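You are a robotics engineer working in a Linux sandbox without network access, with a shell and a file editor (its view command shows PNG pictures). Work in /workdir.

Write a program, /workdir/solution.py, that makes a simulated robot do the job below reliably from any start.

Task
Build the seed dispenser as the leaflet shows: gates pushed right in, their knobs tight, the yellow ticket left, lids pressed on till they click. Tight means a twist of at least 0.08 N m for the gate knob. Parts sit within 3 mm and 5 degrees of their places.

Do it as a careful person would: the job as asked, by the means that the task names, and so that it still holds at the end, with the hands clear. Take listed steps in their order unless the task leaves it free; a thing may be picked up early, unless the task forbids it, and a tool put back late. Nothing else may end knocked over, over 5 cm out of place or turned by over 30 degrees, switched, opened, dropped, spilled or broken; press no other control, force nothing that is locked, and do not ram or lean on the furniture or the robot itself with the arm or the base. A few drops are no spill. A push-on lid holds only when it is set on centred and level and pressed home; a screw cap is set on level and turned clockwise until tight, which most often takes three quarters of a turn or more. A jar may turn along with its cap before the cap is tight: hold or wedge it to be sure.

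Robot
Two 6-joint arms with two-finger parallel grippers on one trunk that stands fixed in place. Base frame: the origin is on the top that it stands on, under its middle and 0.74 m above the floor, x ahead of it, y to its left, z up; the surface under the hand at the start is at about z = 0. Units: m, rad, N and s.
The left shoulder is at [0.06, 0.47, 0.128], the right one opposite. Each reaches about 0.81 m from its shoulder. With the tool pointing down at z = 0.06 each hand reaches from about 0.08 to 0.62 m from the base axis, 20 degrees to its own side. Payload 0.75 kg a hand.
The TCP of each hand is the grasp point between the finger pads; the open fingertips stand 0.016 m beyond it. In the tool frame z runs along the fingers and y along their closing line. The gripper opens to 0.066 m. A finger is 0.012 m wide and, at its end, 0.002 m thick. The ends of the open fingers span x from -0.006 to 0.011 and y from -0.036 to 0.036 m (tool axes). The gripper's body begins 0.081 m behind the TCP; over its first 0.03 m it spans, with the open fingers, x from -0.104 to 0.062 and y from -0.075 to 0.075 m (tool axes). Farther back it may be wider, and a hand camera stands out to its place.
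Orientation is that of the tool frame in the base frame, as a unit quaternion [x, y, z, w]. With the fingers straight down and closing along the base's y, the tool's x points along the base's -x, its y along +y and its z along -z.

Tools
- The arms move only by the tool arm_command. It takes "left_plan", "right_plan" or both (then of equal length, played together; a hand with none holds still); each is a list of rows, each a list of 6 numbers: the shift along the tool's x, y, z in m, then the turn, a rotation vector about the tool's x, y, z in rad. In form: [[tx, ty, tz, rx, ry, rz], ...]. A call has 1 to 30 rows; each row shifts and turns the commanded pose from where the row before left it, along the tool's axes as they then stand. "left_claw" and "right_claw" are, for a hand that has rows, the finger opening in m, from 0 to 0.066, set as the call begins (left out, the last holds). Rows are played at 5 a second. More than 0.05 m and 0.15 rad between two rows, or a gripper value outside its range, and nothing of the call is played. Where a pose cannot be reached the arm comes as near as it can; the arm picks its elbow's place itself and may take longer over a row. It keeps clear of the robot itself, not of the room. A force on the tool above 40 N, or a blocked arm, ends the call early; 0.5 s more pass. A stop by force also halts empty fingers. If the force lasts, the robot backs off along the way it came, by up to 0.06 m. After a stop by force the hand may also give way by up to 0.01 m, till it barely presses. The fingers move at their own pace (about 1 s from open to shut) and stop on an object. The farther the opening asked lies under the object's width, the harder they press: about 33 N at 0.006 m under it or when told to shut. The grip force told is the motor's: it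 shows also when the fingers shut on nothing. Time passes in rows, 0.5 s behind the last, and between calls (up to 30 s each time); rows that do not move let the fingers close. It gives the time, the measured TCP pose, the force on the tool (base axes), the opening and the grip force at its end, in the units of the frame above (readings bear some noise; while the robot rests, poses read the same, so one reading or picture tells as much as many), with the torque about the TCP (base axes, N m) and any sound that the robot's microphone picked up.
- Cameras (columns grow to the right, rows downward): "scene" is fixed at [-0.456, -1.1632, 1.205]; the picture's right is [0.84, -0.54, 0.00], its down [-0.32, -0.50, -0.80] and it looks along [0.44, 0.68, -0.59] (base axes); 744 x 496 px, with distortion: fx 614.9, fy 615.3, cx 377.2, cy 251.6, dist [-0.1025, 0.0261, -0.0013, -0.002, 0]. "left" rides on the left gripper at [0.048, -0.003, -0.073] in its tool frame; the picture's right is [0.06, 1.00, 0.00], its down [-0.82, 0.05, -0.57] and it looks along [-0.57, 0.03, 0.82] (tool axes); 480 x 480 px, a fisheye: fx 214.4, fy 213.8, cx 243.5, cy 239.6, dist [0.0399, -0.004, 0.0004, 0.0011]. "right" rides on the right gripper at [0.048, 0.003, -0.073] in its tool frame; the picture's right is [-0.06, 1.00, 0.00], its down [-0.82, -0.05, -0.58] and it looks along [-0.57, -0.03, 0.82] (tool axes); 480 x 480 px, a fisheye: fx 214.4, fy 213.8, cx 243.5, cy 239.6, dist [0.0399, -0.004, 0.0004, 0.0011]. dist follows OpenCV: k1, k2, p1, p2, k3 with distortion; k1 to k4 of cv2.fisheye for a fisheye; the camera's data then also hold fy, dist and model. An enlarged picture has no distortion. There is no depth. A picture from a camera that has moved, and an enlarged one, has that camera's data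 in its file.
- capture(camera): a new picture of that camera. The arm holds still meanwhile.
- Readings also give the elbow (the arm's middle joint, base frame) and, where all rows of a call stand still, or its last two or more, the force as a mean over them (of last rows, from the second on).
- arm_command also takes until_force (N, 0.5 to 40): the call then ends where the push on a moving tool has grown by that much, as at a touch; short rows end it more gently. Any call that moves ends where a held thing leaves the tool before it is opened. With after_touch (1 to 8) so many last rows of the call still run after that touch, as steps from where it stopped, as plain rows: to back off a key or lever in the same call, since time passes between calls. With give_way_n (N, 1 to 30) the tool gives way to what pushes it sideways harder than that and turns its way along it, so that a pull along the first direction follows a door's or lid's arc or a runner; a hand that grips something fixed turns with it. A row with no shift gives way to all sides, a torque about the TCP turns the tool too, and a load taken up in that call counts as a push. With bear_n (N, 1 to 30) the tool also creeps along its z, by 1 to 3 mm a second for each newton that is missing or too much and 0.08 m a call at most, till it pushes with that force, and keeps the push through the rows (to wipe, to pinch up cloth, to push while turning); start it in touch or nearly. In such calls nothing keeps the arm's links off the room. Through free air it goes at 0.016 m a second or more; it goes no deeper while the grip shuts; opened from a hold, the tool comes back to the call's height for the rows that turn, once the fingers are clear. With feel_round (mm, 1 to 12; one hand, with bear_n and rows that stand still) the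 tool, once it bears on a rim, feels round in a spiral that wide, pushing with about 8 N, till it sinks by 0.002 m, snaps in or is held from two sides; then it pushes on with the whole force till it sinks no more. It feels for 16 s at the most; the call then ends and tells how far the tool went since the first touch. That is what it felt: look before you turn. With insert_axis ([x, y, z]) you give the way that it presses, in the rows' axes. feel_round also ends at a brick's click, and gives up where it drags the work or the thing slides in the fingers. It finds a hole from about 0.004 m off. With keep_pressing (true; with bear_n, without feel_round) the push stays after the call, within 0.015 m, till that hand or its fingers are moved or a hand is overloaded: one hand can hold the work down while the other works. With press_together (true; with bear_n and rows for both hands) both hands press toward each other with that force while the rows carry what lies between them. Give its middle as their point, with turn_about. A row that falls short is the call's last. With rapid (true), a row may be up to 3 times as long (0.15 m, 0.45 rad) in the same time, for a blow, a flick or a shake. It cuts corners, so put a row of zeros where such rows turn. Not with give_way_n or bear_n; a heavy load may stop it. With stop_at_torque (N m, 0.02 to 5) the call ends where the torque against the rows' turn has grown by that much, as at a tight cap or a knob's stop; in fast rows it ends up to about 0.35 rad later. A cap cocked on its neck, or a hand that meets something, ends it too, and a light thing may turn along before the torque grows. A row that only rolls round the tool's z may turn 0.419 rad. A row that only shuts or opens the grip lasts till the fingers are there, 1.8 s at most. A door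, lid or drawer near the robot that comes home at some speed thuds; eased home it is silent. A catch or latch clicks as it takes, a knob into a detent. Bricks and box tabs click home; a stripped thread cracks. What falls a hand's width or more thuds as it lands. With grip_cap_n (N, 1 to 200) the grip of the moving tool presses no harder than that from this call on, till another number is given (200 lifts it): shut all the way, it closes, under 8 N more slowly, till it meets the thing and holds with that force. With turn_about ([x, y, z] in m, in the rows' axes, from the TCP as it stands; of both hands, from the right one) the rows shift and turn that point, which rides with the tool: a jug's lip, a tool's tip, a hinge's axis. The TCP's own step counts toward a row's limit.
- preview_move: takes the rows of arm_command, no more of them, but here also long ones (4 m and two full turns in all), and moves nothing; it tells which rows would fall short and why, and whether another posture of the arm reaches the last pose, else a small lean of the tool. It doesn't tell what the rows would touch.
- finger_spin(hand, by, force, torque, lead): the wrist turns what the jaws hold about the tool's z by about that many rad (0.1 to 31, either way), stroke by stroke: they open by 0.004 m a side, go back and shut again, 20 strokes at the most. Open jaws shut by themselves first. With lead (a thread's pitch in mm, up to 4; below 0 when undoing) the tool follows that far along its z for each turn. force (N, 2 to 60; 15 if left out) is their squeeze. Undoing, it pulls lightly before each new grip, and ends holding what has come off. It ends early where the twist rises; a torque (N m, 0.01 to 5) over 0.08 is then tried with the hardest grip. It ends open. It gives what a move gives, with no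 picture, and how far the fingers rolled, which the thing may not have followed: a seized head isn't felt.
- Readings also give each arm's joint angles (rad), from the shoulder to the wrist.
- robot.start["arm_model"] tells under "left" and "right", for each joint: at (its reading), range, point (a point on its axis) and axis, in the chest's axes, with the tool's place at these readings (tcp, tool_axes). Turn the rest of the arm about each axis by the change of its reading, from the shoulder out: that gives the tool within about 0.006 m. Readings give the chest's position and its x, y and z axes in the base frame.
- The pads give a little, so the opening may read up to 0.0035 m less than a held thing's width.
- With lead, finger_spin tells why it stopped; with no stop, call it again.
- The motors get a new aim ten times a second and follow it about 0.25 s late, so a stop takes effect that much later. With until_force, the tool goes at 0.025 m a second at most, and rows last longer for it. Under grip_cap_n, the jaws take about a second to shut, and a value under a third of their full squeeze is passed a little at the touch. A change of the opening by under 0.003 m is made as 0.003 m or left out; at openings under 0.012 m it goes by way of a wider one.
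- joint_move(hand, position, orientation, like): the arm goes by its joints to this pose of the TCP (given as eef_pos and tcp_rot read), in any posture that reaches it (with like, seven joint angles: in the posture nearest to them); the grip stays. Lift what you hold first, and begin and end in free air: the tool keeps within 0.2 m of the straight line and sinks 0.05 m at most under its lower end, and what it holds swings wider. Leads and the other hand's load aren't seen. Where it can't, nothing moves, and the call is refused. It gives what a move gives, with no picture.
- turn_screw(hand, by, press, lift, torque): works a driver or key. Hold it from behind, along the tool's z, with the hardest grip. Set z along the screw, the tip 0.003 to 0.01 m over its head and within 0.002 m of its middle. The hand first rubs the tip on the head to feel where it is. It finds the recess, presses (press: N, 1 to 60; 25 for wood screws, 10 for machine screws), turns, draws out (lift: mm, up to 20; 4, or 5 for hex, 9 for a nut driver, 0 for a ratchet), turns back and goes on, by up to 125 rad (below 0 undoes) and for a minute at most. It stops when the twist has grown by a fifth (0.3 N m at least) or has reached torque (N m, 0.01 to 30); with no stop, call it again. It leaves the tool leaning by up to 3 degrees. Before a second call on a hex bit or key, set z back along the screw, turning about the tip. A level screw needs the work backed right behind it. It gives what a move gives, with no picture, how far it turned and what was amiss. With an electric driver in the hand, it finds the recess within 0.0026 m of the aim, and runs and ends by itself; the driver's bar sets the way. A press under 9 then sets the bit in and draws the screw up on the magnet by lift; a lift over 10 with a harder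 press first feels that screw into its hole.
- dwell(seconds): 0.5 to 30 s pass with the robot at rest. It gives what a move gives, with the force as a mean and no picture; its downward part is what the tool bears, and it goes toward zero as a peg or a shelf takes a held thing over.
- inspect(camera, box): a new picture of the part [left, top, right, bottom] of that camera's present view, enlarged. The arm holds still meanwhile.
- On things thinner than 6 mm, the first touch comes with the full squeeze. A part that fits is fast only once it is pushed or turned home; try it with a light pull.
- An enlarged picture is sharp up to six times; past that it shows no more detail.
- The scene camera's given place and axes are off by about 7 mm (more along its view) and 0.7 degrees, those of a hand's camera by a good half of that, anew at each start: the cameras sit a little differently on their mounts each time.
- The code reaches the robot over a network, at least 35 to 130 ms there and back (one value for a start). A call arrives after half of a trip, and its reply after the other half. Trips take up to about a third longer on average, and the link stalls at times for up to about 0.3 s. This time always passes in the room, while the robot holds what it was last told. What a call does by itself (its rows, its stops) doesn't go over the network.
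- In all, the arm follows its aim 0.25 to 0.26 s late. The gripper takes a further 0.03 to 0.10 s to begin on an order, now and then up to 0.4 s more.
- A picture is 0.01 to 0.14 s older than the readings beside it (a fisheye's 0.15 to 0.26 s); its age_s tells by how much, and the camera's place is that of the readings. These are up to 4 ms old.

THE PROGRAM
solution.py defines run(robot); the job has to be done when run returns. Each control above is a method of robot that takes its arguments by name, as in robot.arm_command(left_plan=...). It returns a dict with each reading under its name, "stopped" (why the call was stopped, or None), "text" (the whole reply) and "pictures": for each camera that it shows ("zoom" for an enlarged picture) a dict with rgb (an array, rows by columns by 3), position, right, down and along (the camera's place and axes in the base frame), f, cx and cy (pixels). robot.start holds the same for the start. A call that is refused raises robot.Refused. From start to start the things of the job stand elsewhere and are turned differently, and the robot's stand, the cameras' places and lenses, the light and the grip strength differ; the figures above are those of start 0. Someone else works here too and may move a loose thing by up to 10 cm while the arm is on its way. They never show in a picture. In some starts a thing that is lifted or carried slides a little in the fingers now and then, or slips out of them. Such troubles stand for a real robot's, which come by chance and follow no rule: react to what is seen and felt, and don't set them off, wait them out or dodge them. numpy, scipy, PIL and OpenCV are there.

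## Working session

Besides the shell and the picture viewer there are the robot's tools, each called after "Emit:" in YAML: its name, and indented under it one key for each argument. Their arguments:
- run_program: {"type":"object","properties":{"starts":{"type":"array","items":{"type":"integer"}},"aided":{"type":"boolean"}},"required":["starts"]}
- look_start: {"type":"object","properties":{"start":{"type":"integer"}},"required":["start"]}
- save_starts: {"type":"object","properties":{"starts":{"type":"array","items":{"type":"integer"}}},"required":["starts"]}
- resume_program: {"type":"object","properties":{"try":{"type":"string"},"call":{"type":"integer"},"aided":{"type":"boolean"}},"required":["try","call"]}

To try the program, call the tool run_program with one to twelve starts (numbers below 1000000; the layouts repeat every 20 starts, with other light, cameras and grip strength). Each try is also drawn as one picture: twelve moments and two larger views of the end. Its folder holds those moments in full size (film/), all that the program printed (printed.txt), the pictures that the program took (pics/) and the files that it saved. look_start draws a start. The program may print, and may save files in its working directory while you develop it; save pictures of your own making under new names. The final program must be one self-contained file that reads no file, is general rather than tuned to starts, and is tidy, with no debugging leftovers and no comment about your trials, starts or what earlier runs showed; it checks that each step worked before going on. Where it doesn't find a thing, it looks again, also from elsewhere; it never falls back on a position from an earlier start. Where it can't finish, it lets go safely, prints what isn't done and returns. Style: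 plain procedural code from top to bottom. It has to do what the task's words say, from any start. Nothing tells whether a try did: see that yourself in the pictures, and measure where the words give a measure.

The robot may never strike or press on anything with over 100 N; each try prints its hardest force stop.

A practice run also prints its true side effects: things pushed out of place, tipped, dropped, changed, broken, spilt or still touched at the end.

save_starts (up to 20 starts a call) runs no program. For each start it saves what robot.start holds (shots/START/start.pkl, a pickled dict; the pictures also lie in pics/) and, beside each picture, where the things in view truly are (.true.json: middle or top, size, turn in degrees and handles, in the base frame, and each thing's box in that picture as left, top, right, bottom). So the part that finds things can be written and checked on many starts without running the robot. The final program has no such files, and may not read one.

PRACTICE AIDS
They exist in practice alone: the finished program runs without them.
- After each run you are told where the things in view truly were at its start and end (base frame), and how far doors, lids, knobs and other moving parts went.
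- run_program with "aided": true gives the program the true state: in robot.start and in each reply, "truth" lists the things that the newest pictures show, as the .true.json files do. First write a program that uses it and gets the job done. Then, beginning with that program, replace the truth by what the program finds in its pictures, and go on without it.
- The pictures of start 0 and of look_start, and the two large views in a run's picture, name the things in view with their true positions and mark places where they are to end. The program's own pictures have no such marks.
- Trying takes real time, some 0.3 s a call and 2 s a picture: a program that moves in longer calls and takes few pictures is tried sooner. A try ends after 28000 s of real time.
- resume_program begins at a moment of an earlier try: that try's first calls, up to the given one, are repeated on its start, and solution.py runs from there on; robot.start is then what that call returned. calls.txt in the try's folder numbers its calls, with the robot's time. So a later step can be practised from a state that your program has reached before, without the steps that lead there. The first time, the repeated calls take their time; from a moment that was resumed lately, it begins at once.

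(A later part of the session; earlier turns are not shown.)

```bash
cd /workdir; cat src/c_kin.py src/d_edge.py src/e_belief.py
```

```text
# ---------------------------------------------------------------- the arms' kinematics

HANDS = ("left", "right")
SHOULDER = {"left": np.array([0.06, 0.47, 0.128]), "right": np.array([0.06, -0.47, 0.128])}
MIRROR = {"left": np.array([-1, 1, 1, -1, 1, -1]), "right": np.ones(6)}
UPPER_ARM, FOREARM, WRIST = np.array([0.05955, 0, 0.3]), 0.3, 0.1997
LINKS = np.array([[0, 0, 0], [0, 0, 0], UPPER_ARM, [0, 0, FOREARM], [0, 0, 0], [0, 0, 0]])
AXES = np.eye(3)[[2, 1, 1, 2, 1, 2]]
LOWEST = np.array([-2.95, -1.75, 0.45, -2.95, -1.75, -2.95])
HIGHEST = np.array([2.95, 1.17, 2.9, 2.95, 2.14, 2.95])


def arm_frames(hand, q):
    """The tool's pose at the joint angles q, and the place and axis of each joint."""
    R, at = np.eye(3), SHOULDER[hand]
    places, axes = [], []
    for link, axis, sign, angle in zip(LINKS, AXES, MIRROR[hand], q):
        at = at + R @ link
        places.append(at)
        axes.append(R @ axis * sign)
        R = R @ turn(axis * sign * angle)
    T = np.eye(4)
    T[:3, :3], T[:3, 3] = R, at + WRIST * R[:, 2]
    return T, np.array(places), np.array(axes)


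def tool_at(hand, q):
    return arm_frames(hand, q)[0]


def jacobian(hand, q):
    """How the tool moves (base axes) with each joint."""
    T, places, axes = arm_frames(hand, q)
    return np.vstack([np.cross(axes, T[:3, 3] - places).T, axes.T])


def joints_for(hand, T):
    """The joint angles that put the tool at T with the wrist bent down, or None if there are none."""
    x, y, z = T[:3, 3] - WRIST * T[:3, 2] - SHOULDER[hand]
    upper, lean = np.linalg.norm(UPPER_ARM), np.arctan2(UPPER_ARM[0], UPPER_ARM[2])
    cosine = (x * x + y * y + z * z - upper ** 2 - FOREARM ** 2) / (2 * upper * FOREARM)
    if abs(cosine) > 1:
        return None
    bend, waist = np.arccos(cosine), np.arctan2(y, x)
    shoulder = np.arctan2(np.hypot(x, y), z) - np.arctan2(FOREARM * np.sin(bend), upper + FOREARM * cosine) - lean
    M = (turn([0, 0, waist]) @ turn([0, shoulder + bend + lean, 0])).T @ T[:3, :3]
    q = MIRROR[hand] * [waist, shoulder, bend + lean, np.arctan2(M[1, 2], M[0, 2]), np.arccos(M[2, 2].clip(-1, 1)),
                        np.arctan2(M[2, 1], -M[2, 0])]
    return q if (q > LOWEST).all() and (q < HIGHEST).all() and q[4] > 0.25 else None


def read_joints(reply, hand):
    """The joint angles of a reply, refined by its finer reading of the tool's place."""
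    q = np.array(reply[hand + "_joint angles"])[[0, 1, 3, 4, 5, 6]]
    J = jacobian(hand, q)[:3]
    miss = reply[hand + "_eef_pos"] - tool_at(hand, q)[:3, 3]
    return q + J.T @ np.linalg.solve(J @ J.T + 0.01 * np.eye(3), miss)


def camera_pose(picture):
    u, _, v = np.linalg.svd(np.c_[picture["right"], picture["down"], picture["along"]])
    C = np.eye(4)
    C[:3, :3], C[:3, 3] = u @ v, picture["position"]
    return C


def pointing(x, y, z, yaw=0.0, tilt=0.0):
    """A tool pose with the fingers down, closing along y and the camera in front, turned by yaw and
    then tilted about the closing line so that the fingers point away from the camera's side."""
    return pose(x, y, z, yaw, 180 - tilt)


def weight_on_joints(hand, q):
    """Roughly the torque that the arm's own weight puts on each joint."""
    T, places, axes = arm_frames(hand, q)
    torque = np.zeros(6)
    for weight, at, joints in ((8, places[1:3].mean(0), 2), (7, places[2:4].mean(0), 3), (9, places[3] + 0.07 * T[:3, 2], 6)):
        arm = at - places[:joints]
        torque[:joints] += weight * (arm[:, 0] * axes[:joints, 1] - arm[:, 1] * axes[:joints, 0])
    return torque


# ---------------------------------------------------------------- fitting models to pictures

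def project(view, points):
    return points[..., :2] / points[..., 2:] * view["f"] + [view["cx"], view["cy"]]


def prepare(picture):
    """Adds the picture's tones, stretched in the shadows, and the grain of their slopes."""
    view = dict(picture)
    view["tone"] = cv2.GaussianBlur(np.log(picture["rgb"].astype(np.float32) + 40), (0, 0), 0.7)
    slope = np.linalg.norm(view["tone"][:, 2:] - view["tone"][:, :-2], axis=2) / 2
    view["grain"] = max(0.003, float(np.median(slope)))
    return view


def sight(view, model, T, blockers=(), margin=3):
    """The model's visible crease points at the pose T (camera frame), with their picture normals and
    how far they move along these for a small motion of the model."""
    X = carry(T, model["points"])
    X[:, 2] = X[:, 2].clip(0.005)
    uv = project(view, X)
    size = view["rgb"].shape[1::-1]
    index = np.flatnonzero((X[:, 2] > 0.01) & (uv > margin).all(1) & (uv < np.subtract(size, margin + 1)).all(1))
    index = index[~hidden(model["points"][index], inv(T)[:3, 3], model["opaque"])]
    for other, U in blockers:
        back = inv(U)
        index = index[~hidden(carry(back, X[index]), back[:3, 3], other["opaque"])]
    X, uv = X[index], uv[index]
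    way = model["tangents"][index] @ T[:3, :3].T
    flat = way[:, :2] - X[:, :2] / X[:, 2:] * way[:, 2:]
    length = np.linalg.norm(flat, axis=1) + 1e-9
    normal = np.c_[-flat[:, 1], flat[:, 0]] / length[:, None]
    pull = np.c_[normal, -(normal * X[:, :2]).sum(1) / X[:, 2]] * (view["f"] / X[:, 2:]) @ T[:3, :3]
    return {"index": index, "uv": uv, "normal": normal, "weight": length.clip(0, 1),
            "J": np.c_[pull, np.cross(model["points"][index], pull)]}


def edges_along(view, uv, normal, reach):
    """For each point, the strength (0 to 1) and exact offset of the picture's edges along its normal."""
    steps = np.arange(-reach - 2, reach + 3, dtype=np.float32)
    side = np.c_[normal[:, 1], -normal[:, 0]]
    slopes = []
    for aside in (-3, -1.5, 0, 1.5, 3):
        at = (uv + aside * side)[:, None, :] + steps[None, :, None] * normal[:, None, :]
        line = cv2.remap(view["tone"], at.astype(np.float32), None, cv2.INTER_LINEAR, borderMode=cv2.BORDER_REPLICATE)
        slopes.append((line[:, 2:] - line[:, :-2]) / 2)
    slope = np.linalg.norm(sum(slopes), axis=2) / 5
    uneven = np.linalg.norm(slopes[0] + slopes[1] - slopes[3] - slopes[4], axis=2) / 4
    before, here, after = slope[:, :-2], slope[:, 1:-1], slope[:, 2:]
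    clean = (here - uneven[:, 1:-1] - 0.5 * view["grain"]).clip(0)
    strength = np.where((here > before) & (here >= after), clean ** 2 / (clean ** 2 + (3 * view["grain"]) ** 2), 0)
    strength *= 0.6 + 0.4 * here / (here + 0.1)
    offset = steps[2:-2] + (0.5 * (after - before) / np.maximum(2 * here - before - after, 1e-6)).clip(-0.5, 0.5)
    return strength, offset


def gather(views, model, T, blockers):
    """sight() for several views, whose entry 'eye' is the camera's pose in the frame of T."""
    return [sight(v, model, inv(v["eye"]) @ T, [(m, inv(v["eye"]) @ U) for m, U in blockers]) for v in views]


def measure(views, seen, reach):
    found = [edges_along(v, s["uv"], s["normal"], reach) for v, s in zip(views, seen) if len(s["uv"])]
    weight = np.concatenate([s["weight"] for s in seen])
    return np.vstack([f[0] for f in found]) * weight[:, None], np.vstack([f[1] for f in found]), weight


def attraction(strength, offset, width):
    """For each place along a point's normal: how well the best edge nearby suits, and where it is."""
    span = int(2.5 * width) + 1
    size = strength.shape[1]
    padded = np.pad(strength, ((0, 0), (span, span)))
    where = np.pad(offset, ((0, 0), (span, span)))
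    best, power, target = np.zeros_like(strength), np.zeros_like(strength), np.zeros_like(offset)
    for k in range(2 * span + 1):
        value = padded[:, k:k + size] * np.float32(np.exp(-0.5 * ((k - span) / width) ** 2))
        better = value > best
        best = np.where(better, value, best)
        power = np.where(better, padded[:, k:k + size], power)
        target = np.where(better, where[:, k:k + size], target)
    return power, target


def settle(A, strength, offset, z, widths, keep, centre=0):
    """Moves many guesses z (whitened pose changes) to their nearest fits; the best come first."""
    rows = np.arange(len(A))
    reach = strength.shape[1] // 2
    outer = (A[:, :, None] * A[:, None, :]).reshape(len(A), -1)
    share = min(1.0, 60 / len(A))
    for width, count in zip(widths, keep):
        power, target = attraction(strength, offset, width)
        for step in range(5):
            s = z @ A.T
            cell = np.rint(s + reach).astype(int).clip(0, 2 * reach)
            aim = target[rows, cell]
            w = power[rows, cell] * np.exp(-0.5 * ((aim - s) / width) ** 2) * share
            score = w.sum(1) - 0.25 * ((z + centre) ** 2).sum(1)
            if step in (0, 4):
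                order = np.argsort(-score)[:count]
                z, w, aim, score = z[order], w[order], aim[order], score[order]
            if step < 4:
                w = w / width ** 2
                H = (w @ outer).reshape(len(z), A.shape[1], -1) + np.eye(A.shape[1])
                z = np.linalg.solve(H, ((w * aim) @ A - centre)[:, :, None])[:, :, 0]
    return z, score, H[0]


def polish(views, model, T, prior, root, blockers):
    """The nearest fit to T, its covariance, and how much of the model it finds in the pictures."""
    for widths in ((2.0, 1.2), (1.0, 0.7)):
        seen = gather(views, model, T, blockers)
        J = np.vstack([s["J"] for s in seen])
        if len(J) < 12:
            return {"pose": T, "cov": root @ root.T, "match": 0.0, "score": 0.0, "count": len(J)}
        strength, offset, weight = measure(views, seen, 6)
        centre = np.linalg.solve(root, untwist(inv(prior) @ T))
        z, score, H = settle(J @ root, strength, offset, np.zeros((1, 6)), widths, (1, 1), centre)
        T = T @ twist(root @ z[0])
    near = (strength * np.exp(-0.5 * (offset - (J @ root @ z[0])[:, None]) ** 2)).max(1)
    match = near.sum() / weight.sum()
    return {"pose": T, "cov": root @ np.linalg.inv(H) @ root.T, "match": match, "count": len(J),
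            "score": 60 * match - 0.25 * ((centre + z[0]) ** 2).sum()}


def fit(views, model, prior, cov, blockers=()):
    """The model's pose that suits the pictures best, near a prior pose with the covariance cov (model axes)."""
    root = np.linalg.cholesky(cov + 1e-12 * np.eye(6))
    seen = gather(views, model, prior, blockers)
    total = sum(len(s["uv"]) for s in seen)
    if total < 12:
        return {"pose": prior, "cov": cov, "match": 0.0, "score": 0.0, "count": total}
    dice = np.random.default_rng(0)
    for s in seen:
        chosen = dice.random(len(s["uv"])) < 400 / total
        s.update({key: value[chosen] for key, value in s.items()})
    A = np.vstack([s["J"] for s in seen]) @ root
    blur = np.percentile(np.linalg.norm(A, axis=1), 80)
    strength, offset, _ = measure(views, seen, int(np.clip(3 * blur, 6, 90)))
    width = float(np.clip(blur / 5, 1.5, 5))
    z = dice.normal(size=(5000 if blur > 4 else 300, 6)) * 1.2
    z[0] = 0
    z = settle(A.astype(np.float32), strength, offset, z.astype(np.float32), (width, 0.6 * width + 0.4, 1.2), (300, 100, 60))[0]
    starts = []
    for guess in z:
        if len(starts) < 3 and all(np.sqrt(np.mean((A @ (guess - other)) ** 2)) > 1.5 for other in starts):
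            starts.append(guess)
    fits = [polish(views, model, prior @ twist(root @ guess), prior, root, blockers) for guess in starts]
    return max(fits, key=lambda f: f["score"])


def edge_maps(view, cell):
    """For eight directions, how near each place of the picture lies to an edge that runs that way.
    The maps are coarser than the picture by the factor cell."""
    shrink = max(1.0, cell / 2.5)
    tone = view["tone"]
    if shrink > 1:
        tone = cv2.resize(tone, None, fx=1 / shrink, fy=1 / shrink, interpolation=cv2.INTER_AREA)
    gx, gy = cv2.Sobel(tone, cv2.CV_32F, 1, 0, scale=0.125), cv2.Sobel(tone, cv2.CV_32F, 0, 1, scale=0.125)
    xx, yy, xy = [cv2.GaussianBlur(p.sum(2), (0, 0), 0.8) for p in (gx * gx, gy * gy, gx * gy)]
    power = np.hypot(xx - yy, 2 * xy)
    angle = 0.5 * np.arctan2(2 * xy, xx - yy)
    strength = power / (power + max(0.025, 4 * view["grain"]) ** 2)
    radius = cell / shrink
    disc = cv2.getStructuringElement(cv2.MORPH_ELLIPSE, (2 * int(0.5 * radius + 0.5) + 1,) * 2)
    maps = []
    for k in range(8):
        near = cv2.dilate(strength * np.cos(angle - k * np.pi / 8) ** 16, disc)
        near = cv2.GaussianBlur(near, (0, 0), 0.6 * radius) - 0.6 * cv2.GaussianBlur(near, (0, 0), 4 * radius)
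        maps.append(np.pad(near[1:-1, 1:-1], 1))
    return np.array(maps), shrink


def sweep(view, model, around, reach, turn, step=0.003, most=6):
    """Likely poses of a model that is shifted by up to reach (along x and y) and turned by up to
    turn degrees from the pose around, staying on its level."""
    back = inv(view["eye"])
    depth = max(0.05, carry(back, around[:3, 3])[2])
    maps, shrink = edge_maps(view, step * view["f"] / depth)
    rows, columns = maps.shape[1:]
    grid = np.stack(np.meshgrid(*[np.arange(-r, r + step / 2, step) for r in np.ones(2) * reach]), -1)
    shifts = (grid.reshape(-1, 2) @ back[:3, :2].T).astype(np.float32)
    radius = np.percentile(np.linalg.norm(model["points"][:, :2], axis=1), 80)
    count = int(np.ceil(turn * DEG * radius / (1.3 * step)))
    found = []
    wide = dict(view, f=1.0, cx=50.0, cy=50.0, rgb=np.empty((100, 100, 0)))
    for yaw in np.linspace(-turn, turn, 2 * count + 1):
        T = pose(*around[:3, 3]) @ pose(yaw=yaw) @ pose(*-around[:3, 3]) @ around
        seen = sight(wide, model, back @ T)
        usable = np.flatnonzero(seen["weight"] > 0.4)
        if len(usable) < 8:
            continue
        chosen = usable[np.linspace(0, len(usable) - 1, min(len(usable), 130)).astype(int)]
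        layer = np.rint(np.arctan2(seen["normal"][chosen, 1], seen["normal"][chosen, 0]) * 8 / np.pi).astype(int) % 8
        X = carry(back @ T, model["points"][seen["index"][chosen]]).astype(np.float32)
        scale = np.float32(view["f"] / shrink) / (X[:, 2:] + shifts[:, 2]).clip(0.01)
        u = ((X[:, :1] + shifts[:, 0]) * scale + np.float32((view["cx"] + 0.5) / shrink)).clip(0, columns - 1)
        v = ((X[:, 1:2] + shifts[:, 1]) * scale + np.float32((view["cy"] + 0.5) / shrink)).clip(0, rows - 1)
        cells = (layer[:, None].astype(np.int32) * rows + v.astype(np.int32)) * columns + u.astype(np.int32)
        score = maps.ravel()[cells].mean(0).reshape(grid.shape[:2])
        for i, j in np.argwhere((score == cv2.dilate(score, np.ones((5, 5)))) & (score > 0.6 * score.max())):
            found.append((score[i, j], pose(*grid[i, j]) @ T))
    best = []
    for score, T in sorted(found, key=lambda f: -f[0]):
        if all(np.linalg.norm(untwist(inv(T) @ other) * [1, 1, 1, radius, radius, radius]) > 3 * step for other in best):
            best.append(T)
            if len(best) == most:
                break
    return best


# ---------------------------------------------------------------- what is known about where things are
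#
# One Kalman filter holds the arms' errors, the cameras' places and every part's pose in the frame of what
# carries it (the table, a hand or another part). Each entry has six uncertain numbers.

state = SimpleNamespace()
DRIFT = spread(0.8, 0.25)


class Trouble(Exception):
    """A step did not go as it should."""


def believe(name, parent, value, cov):
    """Starts a new estimate, independent of all others."""
    if name not in state.slot:
        state.slot[name] = slice(len(state.cov), len(state.cov) + 6)
        state.cov = np.pad(state.cov, (0, 6))
    slot = state.slot[name]
    state.cov[slot, :] = state.cov[:, slot] = 0
    state.cov[slot, slot] = cov
    state.value[name], state.parent[name] = value, parent


def loosen(name, cov):
    state.cov[state.slot[name], state.slot[name]] += cov


def start_beliefs(robot):
    state.robot, state.reply = robot, robot.start
    state.slot, state.value, state.parent, state.cov = {}, {}, {}, np.zeros((0, 0))
    state.q, state.aim, state.looked_from, state.way, state.grip = {}, {}, {}, {}, {}
    state.unsure, state.clicked = set(), False
    state.things, state.mounted = [], {("foot", 0): "foot"}
    state.lens = {hand: {key: robot.start["pictures"][hand][key] for key in ("f", "fy", "cx", "cy", "dist")} for hand in HANDS}
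    for hand in HANDS:
        state.q[hand] = state.aim[hand] = state.looked_from[hand] = read_joints(robot.start, hand)
        mount = inv(tool_at(hand, state.q[hand])) @ camera_pose(robot.start["pictures"][hand])
        believe(hand + " offsets", None, np.zeros(6), np.eye(6) * (1.5 * DEG) ** 2)
        believe(hand + " sag", None, np.zeros(6), np.diag(np.array([0.01, 0.25, 0.35, 1, 1, 0.01]) * DEG) ** 2)
        believe(hand + " base", None, pose(*SHOULDER[hand]), spread(2, 0.3))
        believe(hand + " drift", None, np.eye(4), DRIFT)
        believe(hand + " camera", hand, mount, spread(3.5, 0.6))
        believe(hand + " fingers", hand, np.eye(4), spread((2, 0.3, 1), (0.3, 1, 0.3)))


def true_tool(hand, q):
    """Where the tool truly is when the joints read q."""
    T = tool_at(hand, q + state.value[hand + " offsets"] + state.value[hand + " sag"] * weight_on_joints(hand, q))
    T[:3, 3] -= SHOULDER[hand]
    return state.value[hand + " base"] @ T @ state.value[hand + " drift"]


def where(name):
    """A thing's believed pose in the base frame."""
    if name is None:
        return np.eye(4)
    if name in HANDS:
        return state.tool[name]
    return where(state.parent[name]) @ state.value[name]


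def refresh():
    state.tool = {hand: true_tool(hand, state.q[hand]) for hand in HANDS}


def dependence(name):
    """How a thing's pose (as a motion in the base frame) depends on the filter's numbers."""
    if name is None:
        return np.zeros((6, len(state.cov)))
    if name not in HANDS:
        J = dependence(state.parent[name])
        J[:, state.slot[name]] = adjoint(where(name))
        return J
    J = dependence(None)
    _, places, axes = arm_frames(name, state.q[name])
    J[:, state.slot[name + " offsets"]] = np.vstack([np.cross(places, axes).T, axes.T])
    J[:, state.slot[name + " sag"]] = J[:, state.slot[name + " offsets"]] * weight_on_joints(name, state.q[name])
    J[:, state.slot[name + " base"]] = adjoint(state.value[name + " base"])
    J[:, state.slot[name + " drift"]] = adjoint(where(name))
    return J


def relative(name, other):
    """How a thing's pose against another's depends on the filter's numbers, and its covariance (own axes)."""
    H = adjoint(inv(where(name))) @ (dependence(name) - dependence(other))
    return H, H @ state.cov @ H.T


def let_drift():
    """What is left of an arm's error after calibration changes as the arm moves."""
    for hand in HANDS:
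        moved = np.linalg.norm((state.q[hand] - state.looked_from[hand]) * [1, 1, 1, 0.6, 0.6, 0.4])
        if moved < 1e-3:
            continue
        kept = 0.99 * np.exp(-0.5 * (moved / 0.35) ** 2)
        name = hand + " drift"
        state.value[name] = twist(kept * untwist(state.value[name]))
        state.cov[state.slot[name], :] *= kept
        state.cov[:, state.slot[name]] *= kept
        loosen(name, (1 - kept ** 2) * DRIFT)
        state.looked_from[hand] = state.q[hand]
    refresh()


def absorb(H, information, pull):
    """Takes in a measurement of H times the filter's numbers, given as its information matrix and vector."""
    PH = state.cov @ H.T
    gain = PH @ np.linalg.inv(np.eye(6) + information @ H @ PH)
    change = gain @ pull
    state.cov -= gain @ information @ PH.T
    state.cov = (state.cov + state.cov.T) / 2
    for name, slot in state.slot.items():
        value = state.value[name]
        state.value[name] = value + change[slot] if value.ndim == 1 else value @ twist(change[slot])
    refresh()


def carried_by(name, carrier):
    while name is not None and name != carrier:
        name = state.parent.get(name)
    return name == carrier


def held_in(hand):
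    return [name for name in state.things if state.parent[name] == hand]


def opening_of(hand):
    return state.reply[hand + "_opening"]


def hand_bodies(T, opening):
    return [(FINGERS[s], T @ pose(0, s * opening / 2)) for s in SIDES] + [(PALM, T)]


def link_bodies(hand, q):
    _, places, axes = arm_frames(hand, q)
    bodies = []
    for start, end in ((places[1], places[2]), (places[2], places[3])):
        along = (end - start) / np.linalg.norm(end - start)
        T = pose(*start)
        T[:3, :3] = np.c_[np.cross(axes[1], along), axes[1], along]
        bodies.append((ARM_LINK, T))
    return bodies


def arm_bodies(hand):
    return hand_bodies(where(hand), opening_of(hand)) + link_bodies(hand, state.q[hand])


def thing_bodies(but=()):
    return [(MODELS[kind_of(name)], where(name)) for name in state.things if name not in but]


def other_hand(hand):
    return HANDS[1 - HANDS.index(hand)]
```

```bash
cd /workdir; cat src/f_move.py src/g_look.py
```

```text
# ---------------------------------------------------------------- moving

# How far a joint's command goes before the joint turns back; the shoulder's grows with its load (per N m).
FRICTION = np.array([0.08, 0, 0.15, 0.15, 0.15, 0.15]) * DEG
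SHOULDER_FRICTION = 0.13 * DEG
PARKED = {"left": pointing(0.27, 0.42, 0.26), "right": pointing(0.25, -0.36, 0.26)}


def note(reply):
    state.reply = reply
    state.clicked = state.clicked or "click" in reply["text"]
    for hand in HANDS:
        state.q[hand] = read_joints(reply, hand)
    refresh()
    return reply


def joints_to(hand, T):
    """The joint readings at which the tool is truly at T, or None if it is out of reach."""
    wanted = T
    for attempt in range(3):
        q = joints_for(hand, wanted)
        if q is None:
            return None
        wanted = wanted @ inv(true_tool(hand, q)) @ T
    return joints_for(hand, wanted)


def reach_for(hand, T):
    q = joints_to(hand, T)
    if q is None:
        raise Trouble("the %s arm can't reach where it has to" % hand)
    return q


def span(hand, a, b):
    """How far the tool's far ends move between two sets of joint angles."""
    d = untwist(inv(tool_at(hand, a)) @ tool_at(hand, b))
    return max(np.linalg.norm(d[:3]), 0.25 * np.linalg.norm(d[3:]), 0.25 * np.abs(b - a).max())


def subdivide(hand, path, step):
    points = [path[0]]
    for end in path[1:]:
        start = points[-1]
        middle = (start + end) / 2
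        count = int(np.ceil((span(hand, start, middle) + span(hand, middle, end)) / step - 1e-6))
        points += [start + (end - start) * (k + 1) / count for k in range(count)]
    return points


def lose_aim(hand):
    """After a stop, or a move that the robot made by itself, its command is known only roughly."""
    state.aim[hand] = state.q[hand]
    state.unsure.add(hand)


def regain_aim(hand):
    if hand in state.unsure:
        state.unsure.remove(hand)
        T, state.aim[hand] = tool_at(hand, state.q[hand]), state.q[hand]
        note(state.robot.joint_move(hand=hand, position=T[:3, 3].tolist(),
                                    orientation=Rotation.from_matrix(T[:3, :3]).as_quat().tolist()))


def send(hand, path, step=0.025, rest=0, claw=None):
    """Commands the arm along joint angles, at most step a row, and then rests for some rows."""
    poses = [tool_at(hand, q) for q in subdivide(hand, [state.aim[hand]] + list(path), step)]
    rows = [untwist(inv(a) @ b).tolist() for a, b in zip(poses, poses[1:])] + [[0.0] * 6] * max(rest, 2 - len(poses))
    for first in range(0, len(rows), 30):
        order = {hand + "_plan": rows[first:first + 30]}
        if claw is not None:
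            order[hand + "_claw"] = float(np.clip(claw, 0, 0.066))
        if note(state.robot.arm_command(**order))["stopped"]:
            lose_aim(hand)
            raise Trouble("the %s arm was stopped: %s" % (hand, state.reply["stopped"]))
    state.aim[hand] = path[-1]


def set_claw(hand, opening):
    send(hand, [state.aim[hand]], rest=2, claw=opening)
    for attempt in range(4):
        before = opening_of(hand)
        send(hand, [state.aim[hand]])
        if abs(opening_of(hand) - before) < 0.0004:
            break


def slack(hand, change):
    """What a change of the joints needs on top to get over their friction."""
    way = np.sign(change) * (np.abs(change) > np.array([0.02, 0.1, 0.02, 0.02, 0.02, 0.02]) * DEG)
    extra = np.where(way != state.way[hand], way * FRICTION, 0)
    state.way[hand] = np.where(way != 0, way, state.way[hand])
    lead = (state.aim[hand] - state.q[hand])[1]
    if way[1] > 0:
        extra[1] = max(0, 0.05 * DEG - lead)
    if way[1] < 0:
        extra[1] = min(0, -SHOULDER_FRICTION * weight_on_joints(hand, state.q[hand])[1] - lead)
    return extra


def nudge(hand, T, point=(0, 0, 0)):
    """Moves the command by as much as a point of the tool is off its place at the true pose T."""
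    here = where(hand)
    skewed = untwist(inv(here) @ T)[3:]
    U = here @ twist(np.r_[0, 0, 0, 0.7 * skewed * max(0, 1 - 0.25 * DEG / (np.linalg.norm(skewed) + 1e-9))])
    U[:3, 3] += carry(T, point) - carry(U, point)
    change = reach_for(hand, U) - reach_for(hand, here)
    send(hand, [state.aim[hand] + change + slack(hand, change)], 0.01)


def steer(hand, T, point=(0, 0, 0), within=1.0, tries=5):
    """Brings a point of the tool to within so many mm of its place at the pose T."""
    for attempt in range(tries):
        if np.abs(carry(T, point) - carry(where(hand), point)).max() < within * MM:
            break
        nudge(hand, T, point)


def glide(hand, T, step=0.012, rest=0):
    """A straight move to the true pose T."""
    start = where(hand)
    change = untwist(inv(start) @ T)
    count = max(1, int(np.ceil(max(np.linalg.norm(change[:3]), 0.25 * np.linalg.norm(change[3:])) / step)))
    path = [reach_for(hand, start @ twist(change * k / count)) for k in range(count + 1)]
    offset = state.aim[hand] - path[0] + slack(hand, path[-1] - path[0])
    send(hand, [q + offset for q in path[1:]], 0.03, rest)


def raised(T, height):
    return pose(0, 0, height) @ T


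def backed(T, distance):
    return T @ pose(0, 0, -distance)


# ---------------------------------------------------------------- keeping clear

def obstacles_for(hand, but=(), other_arm=True, extra=()):
    """All that a hand must not meet, with the bounds that make a quick first test."""
    bodies = thing_bodies(list(but) + held_in(hand)) + [(POLE, np.eye(4))] + state.unknown + list(extra)
    if other_arm:
        bodies += arm_bodies(other_hand(hand))
    return {"bodies": [(model, inv(T)) for model, T in bodies],
            "low": np.array([carry(T, corners_of(model)).min(0) for model, T in bodies]),
            "high": np.array([carry(T, corners_of(model)).max(0) for model, T in bodies])}


def some_points(model):
    return model["points"][::max(1, len(model["points"]) // 200)]


def gap_to(model, points, enough):
    points = points[((points > model["low"] - enough) & (points < model["high"] + enough)).all(1)]
    return (model["planes"][:, :, :3] @ points.T + model["planes"][:, :, 3:]).max(1).min() if len(points) else enough


def clearance(bodies, obstacles, enough=0.02, floor=True):
    """The least gap between some bodies and the obstacles or the table, told up to enough."""
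    least = enough
    for model, T in bodies:
        points = carry(T, some_points(model))
        least = min(least, points[:, 2].min() if floor else least)
        near = (obstacles["low"] < points.max(0) + enough).all(1) & (obstacles["high"] > points.min(0) - enough).all(1)
        for k in np.flatnonzero(near):
            other, back = obstacles["bodies"][k]
            least = min(least, gap_to(other, carry(back, points), enough),
                        gap_to(model, carry(inv(back @ T), some_points(other)), enough))
    return least


def arm_clearance(hand, q, obstacles, opening=None, enough=0.02):
    T = true_tool(hand, q)
    bodies = hand_bodies(T, opening_of(hand) if opening is None else opening) + link_bodies(hand, q)
    return clearance(bodies + [(MODELS[kind_of(name)], T @ state.value[name]) for name in held_in(hand)], obstacles, enough)


def lifted(q, angle):
    """The same posture with the upper arm drawn back, which raises the hand and brings it in."""
    return (q + np.array([0, -1, 0.25, 0, 0.5, 0]) * angle).clip(LOWEST, HIGHEST)


def wander(start, goal, free):
    """A way between two postures, found by growing a random tree from each, or None."""
    dice, trees = np.random.default_rng(0), ([[start]], [[goal]])
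    for count in range(500):
        grown, other = trees[count % 2], trees[1 - count % 2]
        target = lifted(dice.normal((start + goal) / 2, 0.5), 0.3).clip(LOWEST + [0, 0, 0.2, 0, 2.2, 0], HIGHEST)
        way = min(grown, key=lambda w: np.linalg.norm(w[-1] - target))
        q = way[-1] + (target - way[-1]) * min(1, dice.uniform(0.1, 0.5) / np.linalg.norm(target - way[-1]))
        if free(way[-1], q):
            grown.append(way + [q])
            back = min(other, key=lambda w: np.linalg.norm(w[-1] - q))
            if free(q, back[-1]):
                whole = grown[-1] + back[::-1]
                return (whole[::-1] if count % 2 else whole)[1:]
    return None


def find_path(hand, goal):
    """Joint angles by which the arm gets to the goal in free air, or None."""
    start, obstacles = state.q[hand], obstacles_for(hand)
    ends = [(true_tool(hand, q)[:3, 3], arm_clearance(hand, q, obstacles)) for q in (start, goal)]

    def free(a, b):
        for q in subdivide(hand, [a, b], 0.015)[1:]:
            at = true_tool(hand, q)[:3, 3]
            needed = min([0.018] + [0.6 * gap + 0.1 * np.linalg.norm(at - end) - 0.001 for end, gap in ends])
            if arm_clearance(hand, q, obstacles) < needed:
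                return False
        return True

    def ways_out(q):
        ways = []
        for back, up in ((0, 0), (0.06, 0), (0.13, 0), (0, 0.07), (0, 0.14)):
            first = joints_for(hand, raised(backed(tool_at(hand, q), back), up)) if back or up else q
            if first is not None and free(q, first):
                for angle in (0, 0.1, 0.2, 0.35, 0.5, 0.7, 0.9):
                    if not free(first, lifted(first, angle)):
                        break
                    ways.append((3 * (back + up) + angle, [first, lifted(first, angle)]))
        return ways

    if free(start, goal):
        return [goal]
    pairs = [(a + b, out, home) for (a, out), (b, home) in product(ways_out(start), ways_out(goal))]
    for _, out, home in sorted(pairs, key=lambda pair: pair[0])[:150]:
        if free(out[-1], home[-1]):
            return out + home[::-1] + [goal]
    return wander(start, goal, free)


def travel(hand, T, claw=None, rest=2):
    """Takes the tool through free air to the true pose T."""
    regain_aim(hand)
    goal = reach_for(hand, T)
    path = find_path(hand, goal)
    if path is None and not state.parked[other_hand(hand)]:
        park(other_hand(hand))
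        path = find_path(hand, goal)
    if path is None:
        raise Trouble("the %s arm has no free way" % hand)
    state.parked[hand] = False
    path = subdivide(hand, [state.aim[hand]] + path, 0.028)[1:]
    last = path[-2] if len(path) > 1 else state.aim[hand]
    send(hand, path[:-1] + [last + (goal - last) * share for share in (0.6, 0.9, 1)], 0.034, rest, claw)
    state.way[hand] = np.sign(goal - last)


def park(hand):
    if not state.parked[hand]:
        state.parked[hand] = True
        travel(hand, PARKED[hand], rest=0)
        state.parked[hand] = True


# ---------------------------------------------------------------- looking

GOOD_MATCH = 0.35


def fisheye_pixels(hand, rays):
    lens = state.lens[hand]
    K = np.array([[lens["f"], 0, lens["cx"]], [0, lens["fy"], lens["cy"]], [0, 0, 1]])
    return cv2.fisheye.distortPoints(np.array([rays], float), K, np.array(lens["dist"], float))[0]


def photograph(hand, points, margin=0.06):
    """An enlarged picture that shows these points."""
    let_drift()
    X = carry(inv(where(hand + " camera")), points)
    rays = (X[:, :2] / X[:, 2:].clip(0.02)).clip(-1.9, 1.9)
    middle = (rays.min(0) + rays.max(0)) / 2
    half = np.maximum((rays.max(0) - rays.min(0)) / 2 + margin, 0.12)
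    a, b, c, d = fisheye_pixels(hand, middle + half * [(-1, -1), (1, -1), (-1, 1), (1, 1)])
    window = np.clip([max(a[0], c[0]), max(a[1], b[1]), min(b[0], d[0]), min(c[1], d[1])], [0, 0, 20, 20], [460, 460, 480, 480])
    window[2:] = np.maximum(window[2:], window[:2] + 20)
    view = prepare(state.robot.inspect(camera=hand, box=[int(round(v)) for v in window])["pictures"]["zoom"])
    view["hand"] = hand
    return view


def outline_of(names):
    return np.vstack([carry(where(name), corners_of(MODELS[kind_of(name)])) for name in names])


def in_the_way(eye, model, T, bodies):
    """Those of the bodies that may hide some of a model from the eye."""
    target = carry(T, middle_of(model)) - eye
    distance = np.linalg.norm(target)
    kept = []
    for other, U in bodies:
        centre = carry(U, middle_of(other)) - eye
        along = np.clip(centre @ target / distance ** 2, 0, 1)
        if np.linalg.norm(centre - along * target) < radius_of(other) + along * radius_of(model):
            kept.append((other, U))
    return kept


def blockers_for(view, model, T, but):
    hand = view["hand"]
    bodies = thing_bodies(but) + arm_bodies(hand)[:2] + arm_bodies(other_hand(hand))
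    return in_the_way(where(hand + " camera")[:3, 3], model, T, bodies)


def body_of(names):
    """One model of several things, in the frame of the first."""
    if len(names) == 1:
        return MODELS[kind_of(names[0])]
    back = inv(where(names[0]))
    return merge([(MODELS[kind_of(name)], back @ where(name)) for name in names])


def placed(view):
    return dict(view, eye=where(view["hand"] + " camera"))


def fit_in(view, model, T, cov, blockers, start=None):
    """A fit to one picture, with what the picture alone tells. With a start, it looks no farther than that."""
    if start is None:
        found = fit([placed(view)], model, T, cov, blockers)
    else:
        found = polish([placed(view)], model, start, T, np.linalg.cholesky(cov), blockers)
    information = np.linalg.inv(found["cov"]) - np.linalg.inv(cov)
    return dict(found, information=information, slope=np.linalg.solve(cov, untwist(inv(T) @ found["pose"])))


def accept(view, name, found, floor, centre):
    """Updates the beliefs by a fit, which is trusted to no better than the covariance floor about a point of the model."""
    change = untwist(inv(where(name)) @ found["pose"])
    about = adjoint(pose(*centre))
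    soften = np.linalg.inv(np.eye(6) + found["information"] @ (about @ floor @ about.T + np.diag(0.05 * change) ** 2))
    absorb(relative(name, view["hand"] + " camera")[0], soften @ found["information"],
           soften @ (found["information"] @ change + found["slope"]))


def guesses(view, model, around, reach, turns, cov, but):
    """Fits of a model that lies level somewhere around a pose, the best first."""
    eye = where(view["hand"] + " camera")
    fits = []
    for T in sweep(dict(view, eye=eye), model, around, reach, turns, step=min(0.004, max(0.002, radius_of(model) / 14))):
        blockers = blockers_for(view, model, T, but)
        fits.append(fit_in(view, model, T, cov, blockers))
        fits[-1]["share"] = fits[-1]["count"] / max(1, (~hidden(model["points"], carry(inv(T), eye[:3, 3]), model["opaque"])).sum())
    return sorted(fits, key=lambda f: -f["match"] * min(1, f["share"] / 0.6))


def sense(view, names, floor=spread(0.2, 0.2)):
    """Fits things, taken as one body, near where they are believed to be. Tells how well they match, or
    None if too little of them is in view."""
    model, T = body_of(names), where(names[0])
    cov = 1.5 * relative(names[0], view["hand"] + " camera")[1] + spread(0.3, 0.2)
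    doubt = np.sqrt(cov[0, 0] + cov[1, 1])
    if doubt > 0.012 and state.parent[names[0]] is None:
        narrowed = np.linalg.inv(np.linalg.inv(cov) + np.linalg.inv(spread((4, 4, 1000), (90, 90, 3))))
        found = (guesses(view, model, T, min(0.08, 2.5 * doubt), 8, narrowed, names) + [{"count": 0}])[0]
    else:
        found = fit_in(view, model, T, cov, blockers_for(view, model, T, names))
    if found["count"] < 20:
        return None
    if found["match"] > GOOD_MATCH:
        accept(view, names[0], found, floor, middle_of(model))
    return found["match"]


def sense_together(views, name):
    """Fits a part to the pictures of both hands at once, which leaves less room for a false fit."""
    model = MODELS[kind_of(name)]
    covs = [1.5 * relative(name, view["hand"] + " camera")[1] + spread(0.3, 0.2) for view in views]
    blockers = [body for view in views for body in blockers_for(view, model, where(name), [name])]
    both = fit([placed(view) for view in views], model, where(name), min(covs, key=np.trace), blockers)
    matches = [0.0]
    for view in views if both["match"] > 0.8 * GOOD_MATCH else ():
        cov = 1.5 * relative(name, view["hand"] + " camera")[1] + spread(0.3, 0.2)
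        found = fit_in(view, model, where(name), cov, blockers, both["pose"])
        if found["count"] >= 20 and found["match"] > GOOD_MATCH:
            accept(view, name, found, spread(0.2, 0.25), middle_of(model))
            matches.append(found["match"])
    return max(matches)


def calibrate_fingers(hand):
    """Finds where the camera truly sits on the hand, by the fingers that it sees."""
    for opening in (0.066, 0.03):
        set_claw(hand, opening)
        model, name = finger_creases(opening_of(hand)), hand + " fingers"
        view = photograph(hand, carry(where(name), model["points"]))
        for attempt in range(2):
            cov = relative(name, hand + " camera")[1] + spread(0.3, 0.2)
            found = fit_in(view, model, where(name), cov, ())
            if found["match"] > GOOD_MATCH:
                accept(view, name, found, spread(0.15, 0.15), (0, 0, 0))
    set_claw(hand, 0.066)


def viewpoints(hand, target, distance, tilt):
    """Reachable tool poses from which the hand's camera looks at a point past the fingers, the handiest first."""
    obstacles, found = obstacles_for(hand), []
    ahead = np.degrees(np.arctan2(*(target - SHOULDER[hand])[1::-1]))
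    for lean in (0, 15, 30, 45, 60, 75):
        for aside in (0, -25, 25, -50, 50, -75, 75):
            T = pointing(*target, ahead + aside, lean) @ pose(-0.045, 0, 0.073 - distance)
            q = joints_to(hand, T)
            if q is not None and q[2] > 0.6 and arm_clearance(hand, q, obstacles, enough=0.03) > 0.025:
                found.append((abs(lean - tilt) + 0.3 * abs(aside), T))
    return [T for _, T in sorted(found, key=lambda f: f[0])]
```

```bash
cd /workdir; cat src/h_find.py src/i_plan.py
```

```text
# ---------------------------------------------------------------- finding the parts

# Where the search for each kind begins (x, y, yaw), and how far it is likely turned from that.
SEARCH = {"foot": (0.40, 0.12, 0, 15), "pan": (0.38, 0.32, 95, 45), "bracket": (0.18, 0.31, 0, 45),
          "grid": (0.57, 0.29, 0, 45), "block": (0.46, 0.45, 0, 45), "gate": (0.24, 0.14, 0, 45),
          "spout": (0.35, -0.09, 0, 40), "hopper": (0.46, -0.08, 0, 35), "rack": (0.42, -0.25, 0, 40),
          "lid": (0.22, -0.05, 0, 45), "knob": (0.2, -0.17, 0, 15)}
ON_TABLE = spread((30, 30, 0.2), (0.1, 0.1, 15))


def level(T, z=0.0):
    return pose(T[0, 3], T[1, 3], z, yaw_of(T))


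def with_contents(name):
    return [other for other in state.things if other == name] + \
           [other for other in state.things if other != name and carried_by(other, name)]


def anchor(view, but=(), most=3):
    """Corrects the arm's errors by the known things that fill most of a picture."""
    back, shown = inv(where(view["hand"] + " camera")), []
    for name in state.things:
        if state.parent[name] is None and name not in but:
            model = MODELS[kind_of(name)]
            X = carry(back @ where(name), model["points"])
            uv = project(view, X)
            inside = (X[:, 2] > 0.02) & (uv > 0).all(1) & (uv < 480).all(1)
            if inside.mean() > 0.6:
                shown.append((inside.mean() * radius_of(model), name))
    for _, name in sorted(shown, reverse=True)[:most]:
        sense(view, with_contents(name), spread(0.4, 0.3))


def overlaps(model, T, but):
    """Whether a model at T would stand where a known thing stands."""
    points = carry(T, model["points"])
    for name in state.things:
        if name not in but and state.parent[name] is None:
            other, local = MODELS[kind_of(name)], carry(inv(where(name)), points)
            if ((local > other["low"] + 0.004) & (local < other["high"] - 0.004))[:, :2].all(1).mean() > 0.1:
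                return True
    return False


def nearer_hand(point):
    return "left" if point[1] > 0.02 else "right"


def look_over(centre, reach, height, attempt=0, hand=None):
    """A picture of a square of the table."""
    hand = hand or nearer_hand(centre)
    target = np.array([centre[0], centre[1], 0.3 * height])
    poses = viewpoints(hand, target, min(0.36, 2.2 * reach + 0.7 * height), 10 + 25 * (attempt % 2))
    if not poses:
        park(other_hand(hand))
        poses = viewpoints(hand, target, 0.3, 30)
    if not poses:
        return None
    travel(hand, poses[min(2 * attempt, len(poses) - 1)], claw=None if held_in(hand) else 0.066)
    return photograph(hand, np.array(slab(centre[0], centre[1], 2 * reach, 2 * reach, 0, 0.3 * height)), 0.0)


def enter(name, T):
    """Adds a thing that stands on the table, and what it holds, to the known things."""
    believe(name, None, level(T), ON_TABLE)
    if name not in state.things:
        state.things.append(name)
        for inner, U in CONTENTS.get(name, ()):
            believe(inner, name, U, spread((0.5, 0.5, 0.3), (1.2, 1.2, 0.5)))
            state.things.append(inner)


def search(names, around, turns, attempt=0):
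    """Looks for things of one kind near a pose, and tells which of them it didn't find."""
    kind, names, reach = kind_of(names[0]), list(names), 0.12
    inner = [(MODELS[kind_of(n)], U) for n, U in CONTENTS.get(kind, ()) if n not in state.things or state.parent[n] == kind]
    model = merge([(MODELS[kind], np.eye(4))] + inner)
    view = look_over(around[:3, 3], reach + 0.5 * radius_of(MODELS[kind]), model["high"][2], attempt)
    if view is None:
        return names
    ignored = [other for name in names for other in with_contents(name)]
    anchor(view, ignored)
    believe("probe", None, around, spread(0.01, 0.01))
    doubt = np.sqrt(np.diag(relative("probe", view["hand"] + " camera")[1]))
    cov = spread((3, 3, 0.7 + doubt[2] / MM), (0.3 + doubt[3] / DEG, 0.3 + doubt[4] / DEG, 3))
    for found in guesses(view, model, around, reach, turns, cov, ignored):
        if not names or found["match"] < GOOD_MATCH or overlaps(model, found["pose"], ignored):
            continue
        close = photograph(view["hand"], carry(found["pose"], corners_of(model)))
        again = fit_in(close, model, found["pose"], cov, blockers_for(close, model, found["pose"], ignored))
        if again["match"] > GOOD_MATCH + 0.05:
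            name = names.pop(0)
            enter(name, again["pose"])
            accept(close, name, again, spread(0.4, 0.3), middle_of(model))
            ignored = [other for other in ignored if other not in with_contents(name)]
    return names


def find(names, around, turns):
    """Searches outward from a pose until these things of one kind are found."""
    shifts = [(0, 0), (0, 0)] + sorted(((i * 0.17, j * 0.17) for i in range(-3, 4) for j in range(-5, 6) if i or j),
                                       key=np.linalg.norm)
    for attempt, shift in enumerate(shifts):
        T = pose(*shift) @ around
        if 0.05 < T[0, 3] < 0.72 and abs(T[1, 3] - 0.08) < 0.55 or not any(shift):
            names = search(names, T, turns if attempt == 0 else min(90, 2 * turns), attempt if attempt < 2 else 0)
        if not names:
            return
    raise Trouble("can't find the " + kind_of(names[0]))


def survey():
    """Calibrates both hands and finds every part."""
    state.parked = {hand: False for hand in HANDS}
    state.unknown = [(build_model([box(100, 750, -380, 380, 0, 125), box(270, 750, 380, 620, 0, 125)], spacing=500), np.eye(4))]
    for hand in HANDS:
        park(hand)
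        calibrate_fingers(hand)
    for kind, (x, y, yaw, turns) in SEARCH.items():
        if kind == "spout":
            park("left")
            view = look_over(where("foot")[:3, 3] - [0.05, 0, 0], 0.17, 0.03, hand="right")
            if view is not None:
                anchor(view)
        names = [kind + " 1", kind + " 2"] if kind in ("gate", "spout", "hopper", "lid", "knob") else [kind]
        find(names, pose(x, y, 0, yaw), turns)
    state.unknown = []


# ---------------------------------------------------------------- the leaflet, and how to hold each part

# The steps in their order: the kind of part and its side (1 left, -1 right, 0 middle).
LEAFLET = [("panel", -1), ("panel", 1), ("pan", 0), ("grid", 0), ("bracket", 0)] + \
          [(kind, side) for kind in ("spout", "gate", "knob", "hopper", "pane", "ticket", "lid") for side in (-1, 1)]

# For each kind: what takes it, its place in that (mm), how deep it goes in (mm) and how hard it is pressed home (N).
SEATS = {"panel": ("foot", (0, 84, 12), 24, 9), "pan": ("foot", (0, 0, 12), 5, 2), "grid": ("pan", (0, 0, 4), 14, 2),
         "bracket": ("foot", (0, 0, 99), 25, 10), "spout": ("bracket", (0, 45, -6), 36, 7),
         "gate": ("spout", (-27, 0, 39.8), 60, 4.5), "knob": ("gate", (-36, 0, 17.8), 9.2, 3),
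         "hopper": ("spout", (0, 0, 49), 15, 8), "pane": ("hopper", (-22, 0, 40), 67, 0),
         "ticket": ("hopper", (-42.6, 0, 90.5), 13.5, 2), "lid": ("hopper", (0, 0, 108.5), 6.5, 25)}

# The steps by which a tip enters a mouth: how far before it, and how much too high (mm).
# The gate comes in high and is then laid on the shelf in front of its slot.
STRAIGHT_IN = [(6, 0), (4, 0), (2, 0), (0, 0), (-2, 0), (-4, 0)]
ENTRIES = {"gate": [(5, 3), (1, 3), (-3, 3), (-5, 1.5), (-6, 0), (-7, -0.7), (-10, -0.5), (-13, -0.3), (-16, 0)],
           "knob": [(6, 0), (4, 0), (2, 0), (0, 0), (-1.2, 0), (-3.5, 0)]}

# Where the pads may pinch each kind (x, y, z in mm), the hand's yaw there, the width held and the opening before.
GRIPS = {"panel": [(0, 0, 98, 0, 12, 30)],
         "pan": [(-48.9, 0, 12.5, -90, 2.2, 18), (48.9, 0, 12.5, -90, 2.2, 18)],
         "grid": [(0, 0, 8, 0, 46.4, 58), (-18, 0, 8, 0, 46.4, 58)],
         "bracket": [(0, 0, 23, 0, 52.6, 66)],
         "spout": [(0, 0, 57, 0, 49, 66), (0, 0, 57, -90, 49, 66)],
         "gate": [(-36, 0, 11, 0, 15.7, 30)],
         "knob": [(-4, 0, 11, 0, 25, 42)],
         "hopper": [(0, 0, 103, 0, 58, 66), (36.5, 0, 105, -90, 3, 20), (8, -27.5, 105, 0, 3, 20), (8, 27.5, 105, 0, 3, 20)],
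         "pane": [(0, 2, 57, -90, 3, 13)],
         "ticket": [(0, 4, 38, -90, 3, 16)],
         "lid": [(0, 0, 17, 0, 6.9, 24)]}
# The flat parts are passed from hand to hand, and the giver holds them low on one side.
GIVING_GRIPS = {"pane": [(0, -19, 38, 90, 3, 16)], "ticket": [(0, -16, 22, 90, 3, 16)]}
PINCH = pose(-0.004, 0, -0.011)
SAME_WHEN_TURNED = {"panel": 180, "pan": 180, "grid": 180, "pane": 180, "lid": 180, "knob": 30}


def seat_for(kind, side):
    holder, (x, y, z), depth, force = SEATS[kind]
    return SimpleNamespace(side=side, holder=state.mounted.get((holder, side)) or state.mounted[holder, 0],
                           pose=pose(x * MM, side * y * MM, z * MM), depth=depth * MM, force=force,
                           drop=0.021 if kind == "pane" else 0.0, approach=0.135 if kind in ("pan", "grid") else depth * MM + 0.02,
                           steps=np.array(ENTRIES.get(kind, STRAIGHT_IN)) * MM, out=np.array([-1, 0, 0] if kind == "gate" else [0, 0, 1]))


def short_of(seat, distance):
    """A part's pose when it still has that far to go into its seat."""
    return where(seat.holder) @ pose(*seat.out * distance) @ seat.pose


def grips_of(kind, places=GRIPS):
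    """The ways to hold a kind of part, each with the tool's pose in the part's frame."""
    grips = []
    for rank, (x, y, z, yaw, width, opening) in enumerate(places[kind]):
        tilts = (60, 50) if places is GIVING_GRIPS else (0,) if kind == "knob" else (0, 10, 20, 30, 40, 50)
        for flip, tilt in product((0, 180) if len(tilts) > 2 else (0,), tilts):
            height = z + 2.2 * np.sin(2 * tilt * DEG)
            grips.append(SimpleNamespace(tool=pointing(x * MM, y * MM, height * MM, yaw + flip, tilt) @ PINCH, width=width * MM,
                                         opening=opening * MM, cost=rank / 2 + ((tilt - tilts[0]) / 25) ** 2))
    return grips


def turns_of(kind):
    return [pose(yaw=yaw) for yaw in range(0, 360, SAME_WHEN_TURNED.get(kind, 360))]


def strain(hand, poses, opening, obstacles, margin=0.007):
    """How awkward it is for the empty hand to work at some tool poses; infinite where it can't."""
    joints = [joints_to(hand, T) for T in poses]
    if any(q is None for q in joints):
        return np.inf
    worst = 0.0
    for T, q in zip(poses, joints):
        bodies = hand_bodies(T, opening)
        fingers, rest = clearance(bodies[:2], obstacles), clearance(bodies[2:] + link_bodies(hand, q), obstacles)
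        if fingers < 0.001 or rest < margin:
            return np.inf
        worst = max(worst, 12 * max(0, 1.0 - q[2]) ** 2 + 100 * (0.02 - rest) + 300 * max(0, 0.004 - fingers)
                    + 0.1 * q[5] ** 2 + 6 * max(0, 0.7 - q[4]) ** 2 + 6 * max(0, abs(q[5]) - 2.4) ** 2)
    return worst


def strain_at(hand, T, grip, obstacles):
    """The strain of taking or leaving a part that stands at T."""
    return strain(hand, [T @ grip.tool, backed(T @ grip.tool, 0.025), backed(T @ grip.tool, 0.06),
                         raised(T @ grip.tool, 0.03)], grip.opening, obstacles)


def mounting_grips(hand, kind, seat):
    """The grips with which a hand can put a part into its seat, each with its cost."""
    obstacles, usable = obstacles_for(hand, other_arm=False), []
    for grip in grips_of(kind):
        poses = [short_of(seat, d) @ grip.tool for d in (seat.drop, seat.depth, seat.approach)]
        cost = grip.cost + strain(hand, poses + [backed(poses[0], 0.04)], grip.opening, obstacles, 0.002)
        if cost < np.inf:
            usable.append((cost, grip))
    return usable


def best_take(hand, kind, T, grips, obstacles):
    """The cheapest way to take a part that stands at T: its cost, the grip, and the turn that leaves the part the same."""
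    best = (np.inf, None, None)
    for cost, grip in sorted(grips, key=lambda g: g[0]):
        for turned in turns_of(kind) if cost < best[0] else ():
            total = cost + strain_at(hand, T @ turned, grip, obstacles)
            if total < best[0]:
                best = (total, grip, turned)
    return best


def free_places(name):
    """Poses on the table, between the arms, where a part could stand clear of all else; the handiest first."""
    model, obstacles = MODELS[kind_of(name)], obstacles_for("left", [name], other_arm=False)
    places = [pose(x, y, 0, yaw) for x in np.arange(0.14, 0.5, 0.025) for y in np.arange(-0.15, 0.4, 0.025) for yaw in (0, 30, -30, 60)]
    middle = np.array([0.27, 0.03]) if where(name)[1, 3] < 0.1 else np.array([0.33, 0.35])
    for T in sorted(places, key=lambda T: np.linalg.norm(T[:2, 3] - middle) + abs(yaw_of(T)) / 1500):
        if clearance([(model, T)], obstacles, floor=False) > 0.012:
            yield T


def best_move(name, mounting):
    """The cheapest way for either hand to set a part down where the left hand can take it for mounting."""
    kind, best = kind_of(name), (np.inf,)
    obstacles = obstacles_for("left", [name], other_arm=False)
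    takes = [(grip.cost + strain_at(hand, where(name) @ turned, grip, obstacles), hand, grip, turned)
             for hand in HANDS for grip in grips_of(kind) for turned in turns_of(kind)]
    takes = sorted((take for take in takes if take[0] < np.inf), key=lambda take: take[0])[:8]
    for count, T in enumerate(free_places(name)):
        if count > 25 and best[0] < 3 + count / 15 or count > 400:
            break
        later = best_take("left", kind, T, mounting, obstacles)[0] - min(cost for cost, _ in mounting)
        for cost, hand, grip, turned in takes:
            if cost + later < best[0]:
                best = min(best, (cost + later + strain_at(hand, T, grip, obstacles), hand, grip, turned, T), key=lambda b: b[0])
    return best


def best_meeting(name, mounting):
    """Where the right hand should hold out a flat part, and the grip with which the left hand takes it there."""
    best, giving = (np.inf,), state.grip["right"]
    room = obstacles_for("right", other_arm=False)
    for x, y, z, roll in product((0.27, 0.22), (0.0, -0.06), (0.18, 0.24), (0, -15, 15)):
        T = pose(x, y, z, roll=roll)
        tool = T @ inv(state.value[name])
        cost = strain("right", [tool, backed(tool, 0.05)], giving.opening, room)
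        if cost < best[0]:
            obstacles = obstacles_for("left", [name], other_arm=False, extra=hand_bodies(tool, giving.opening))
            for more, grip in mounting:
                total = cost + more + strain("left", [backed(T @ grip.tool, d) for d in (0, 0.06)], grip.opening, obstacles)
                best = min(best, (total, tool, grip), key=lambda b: b[0])
    return best
```

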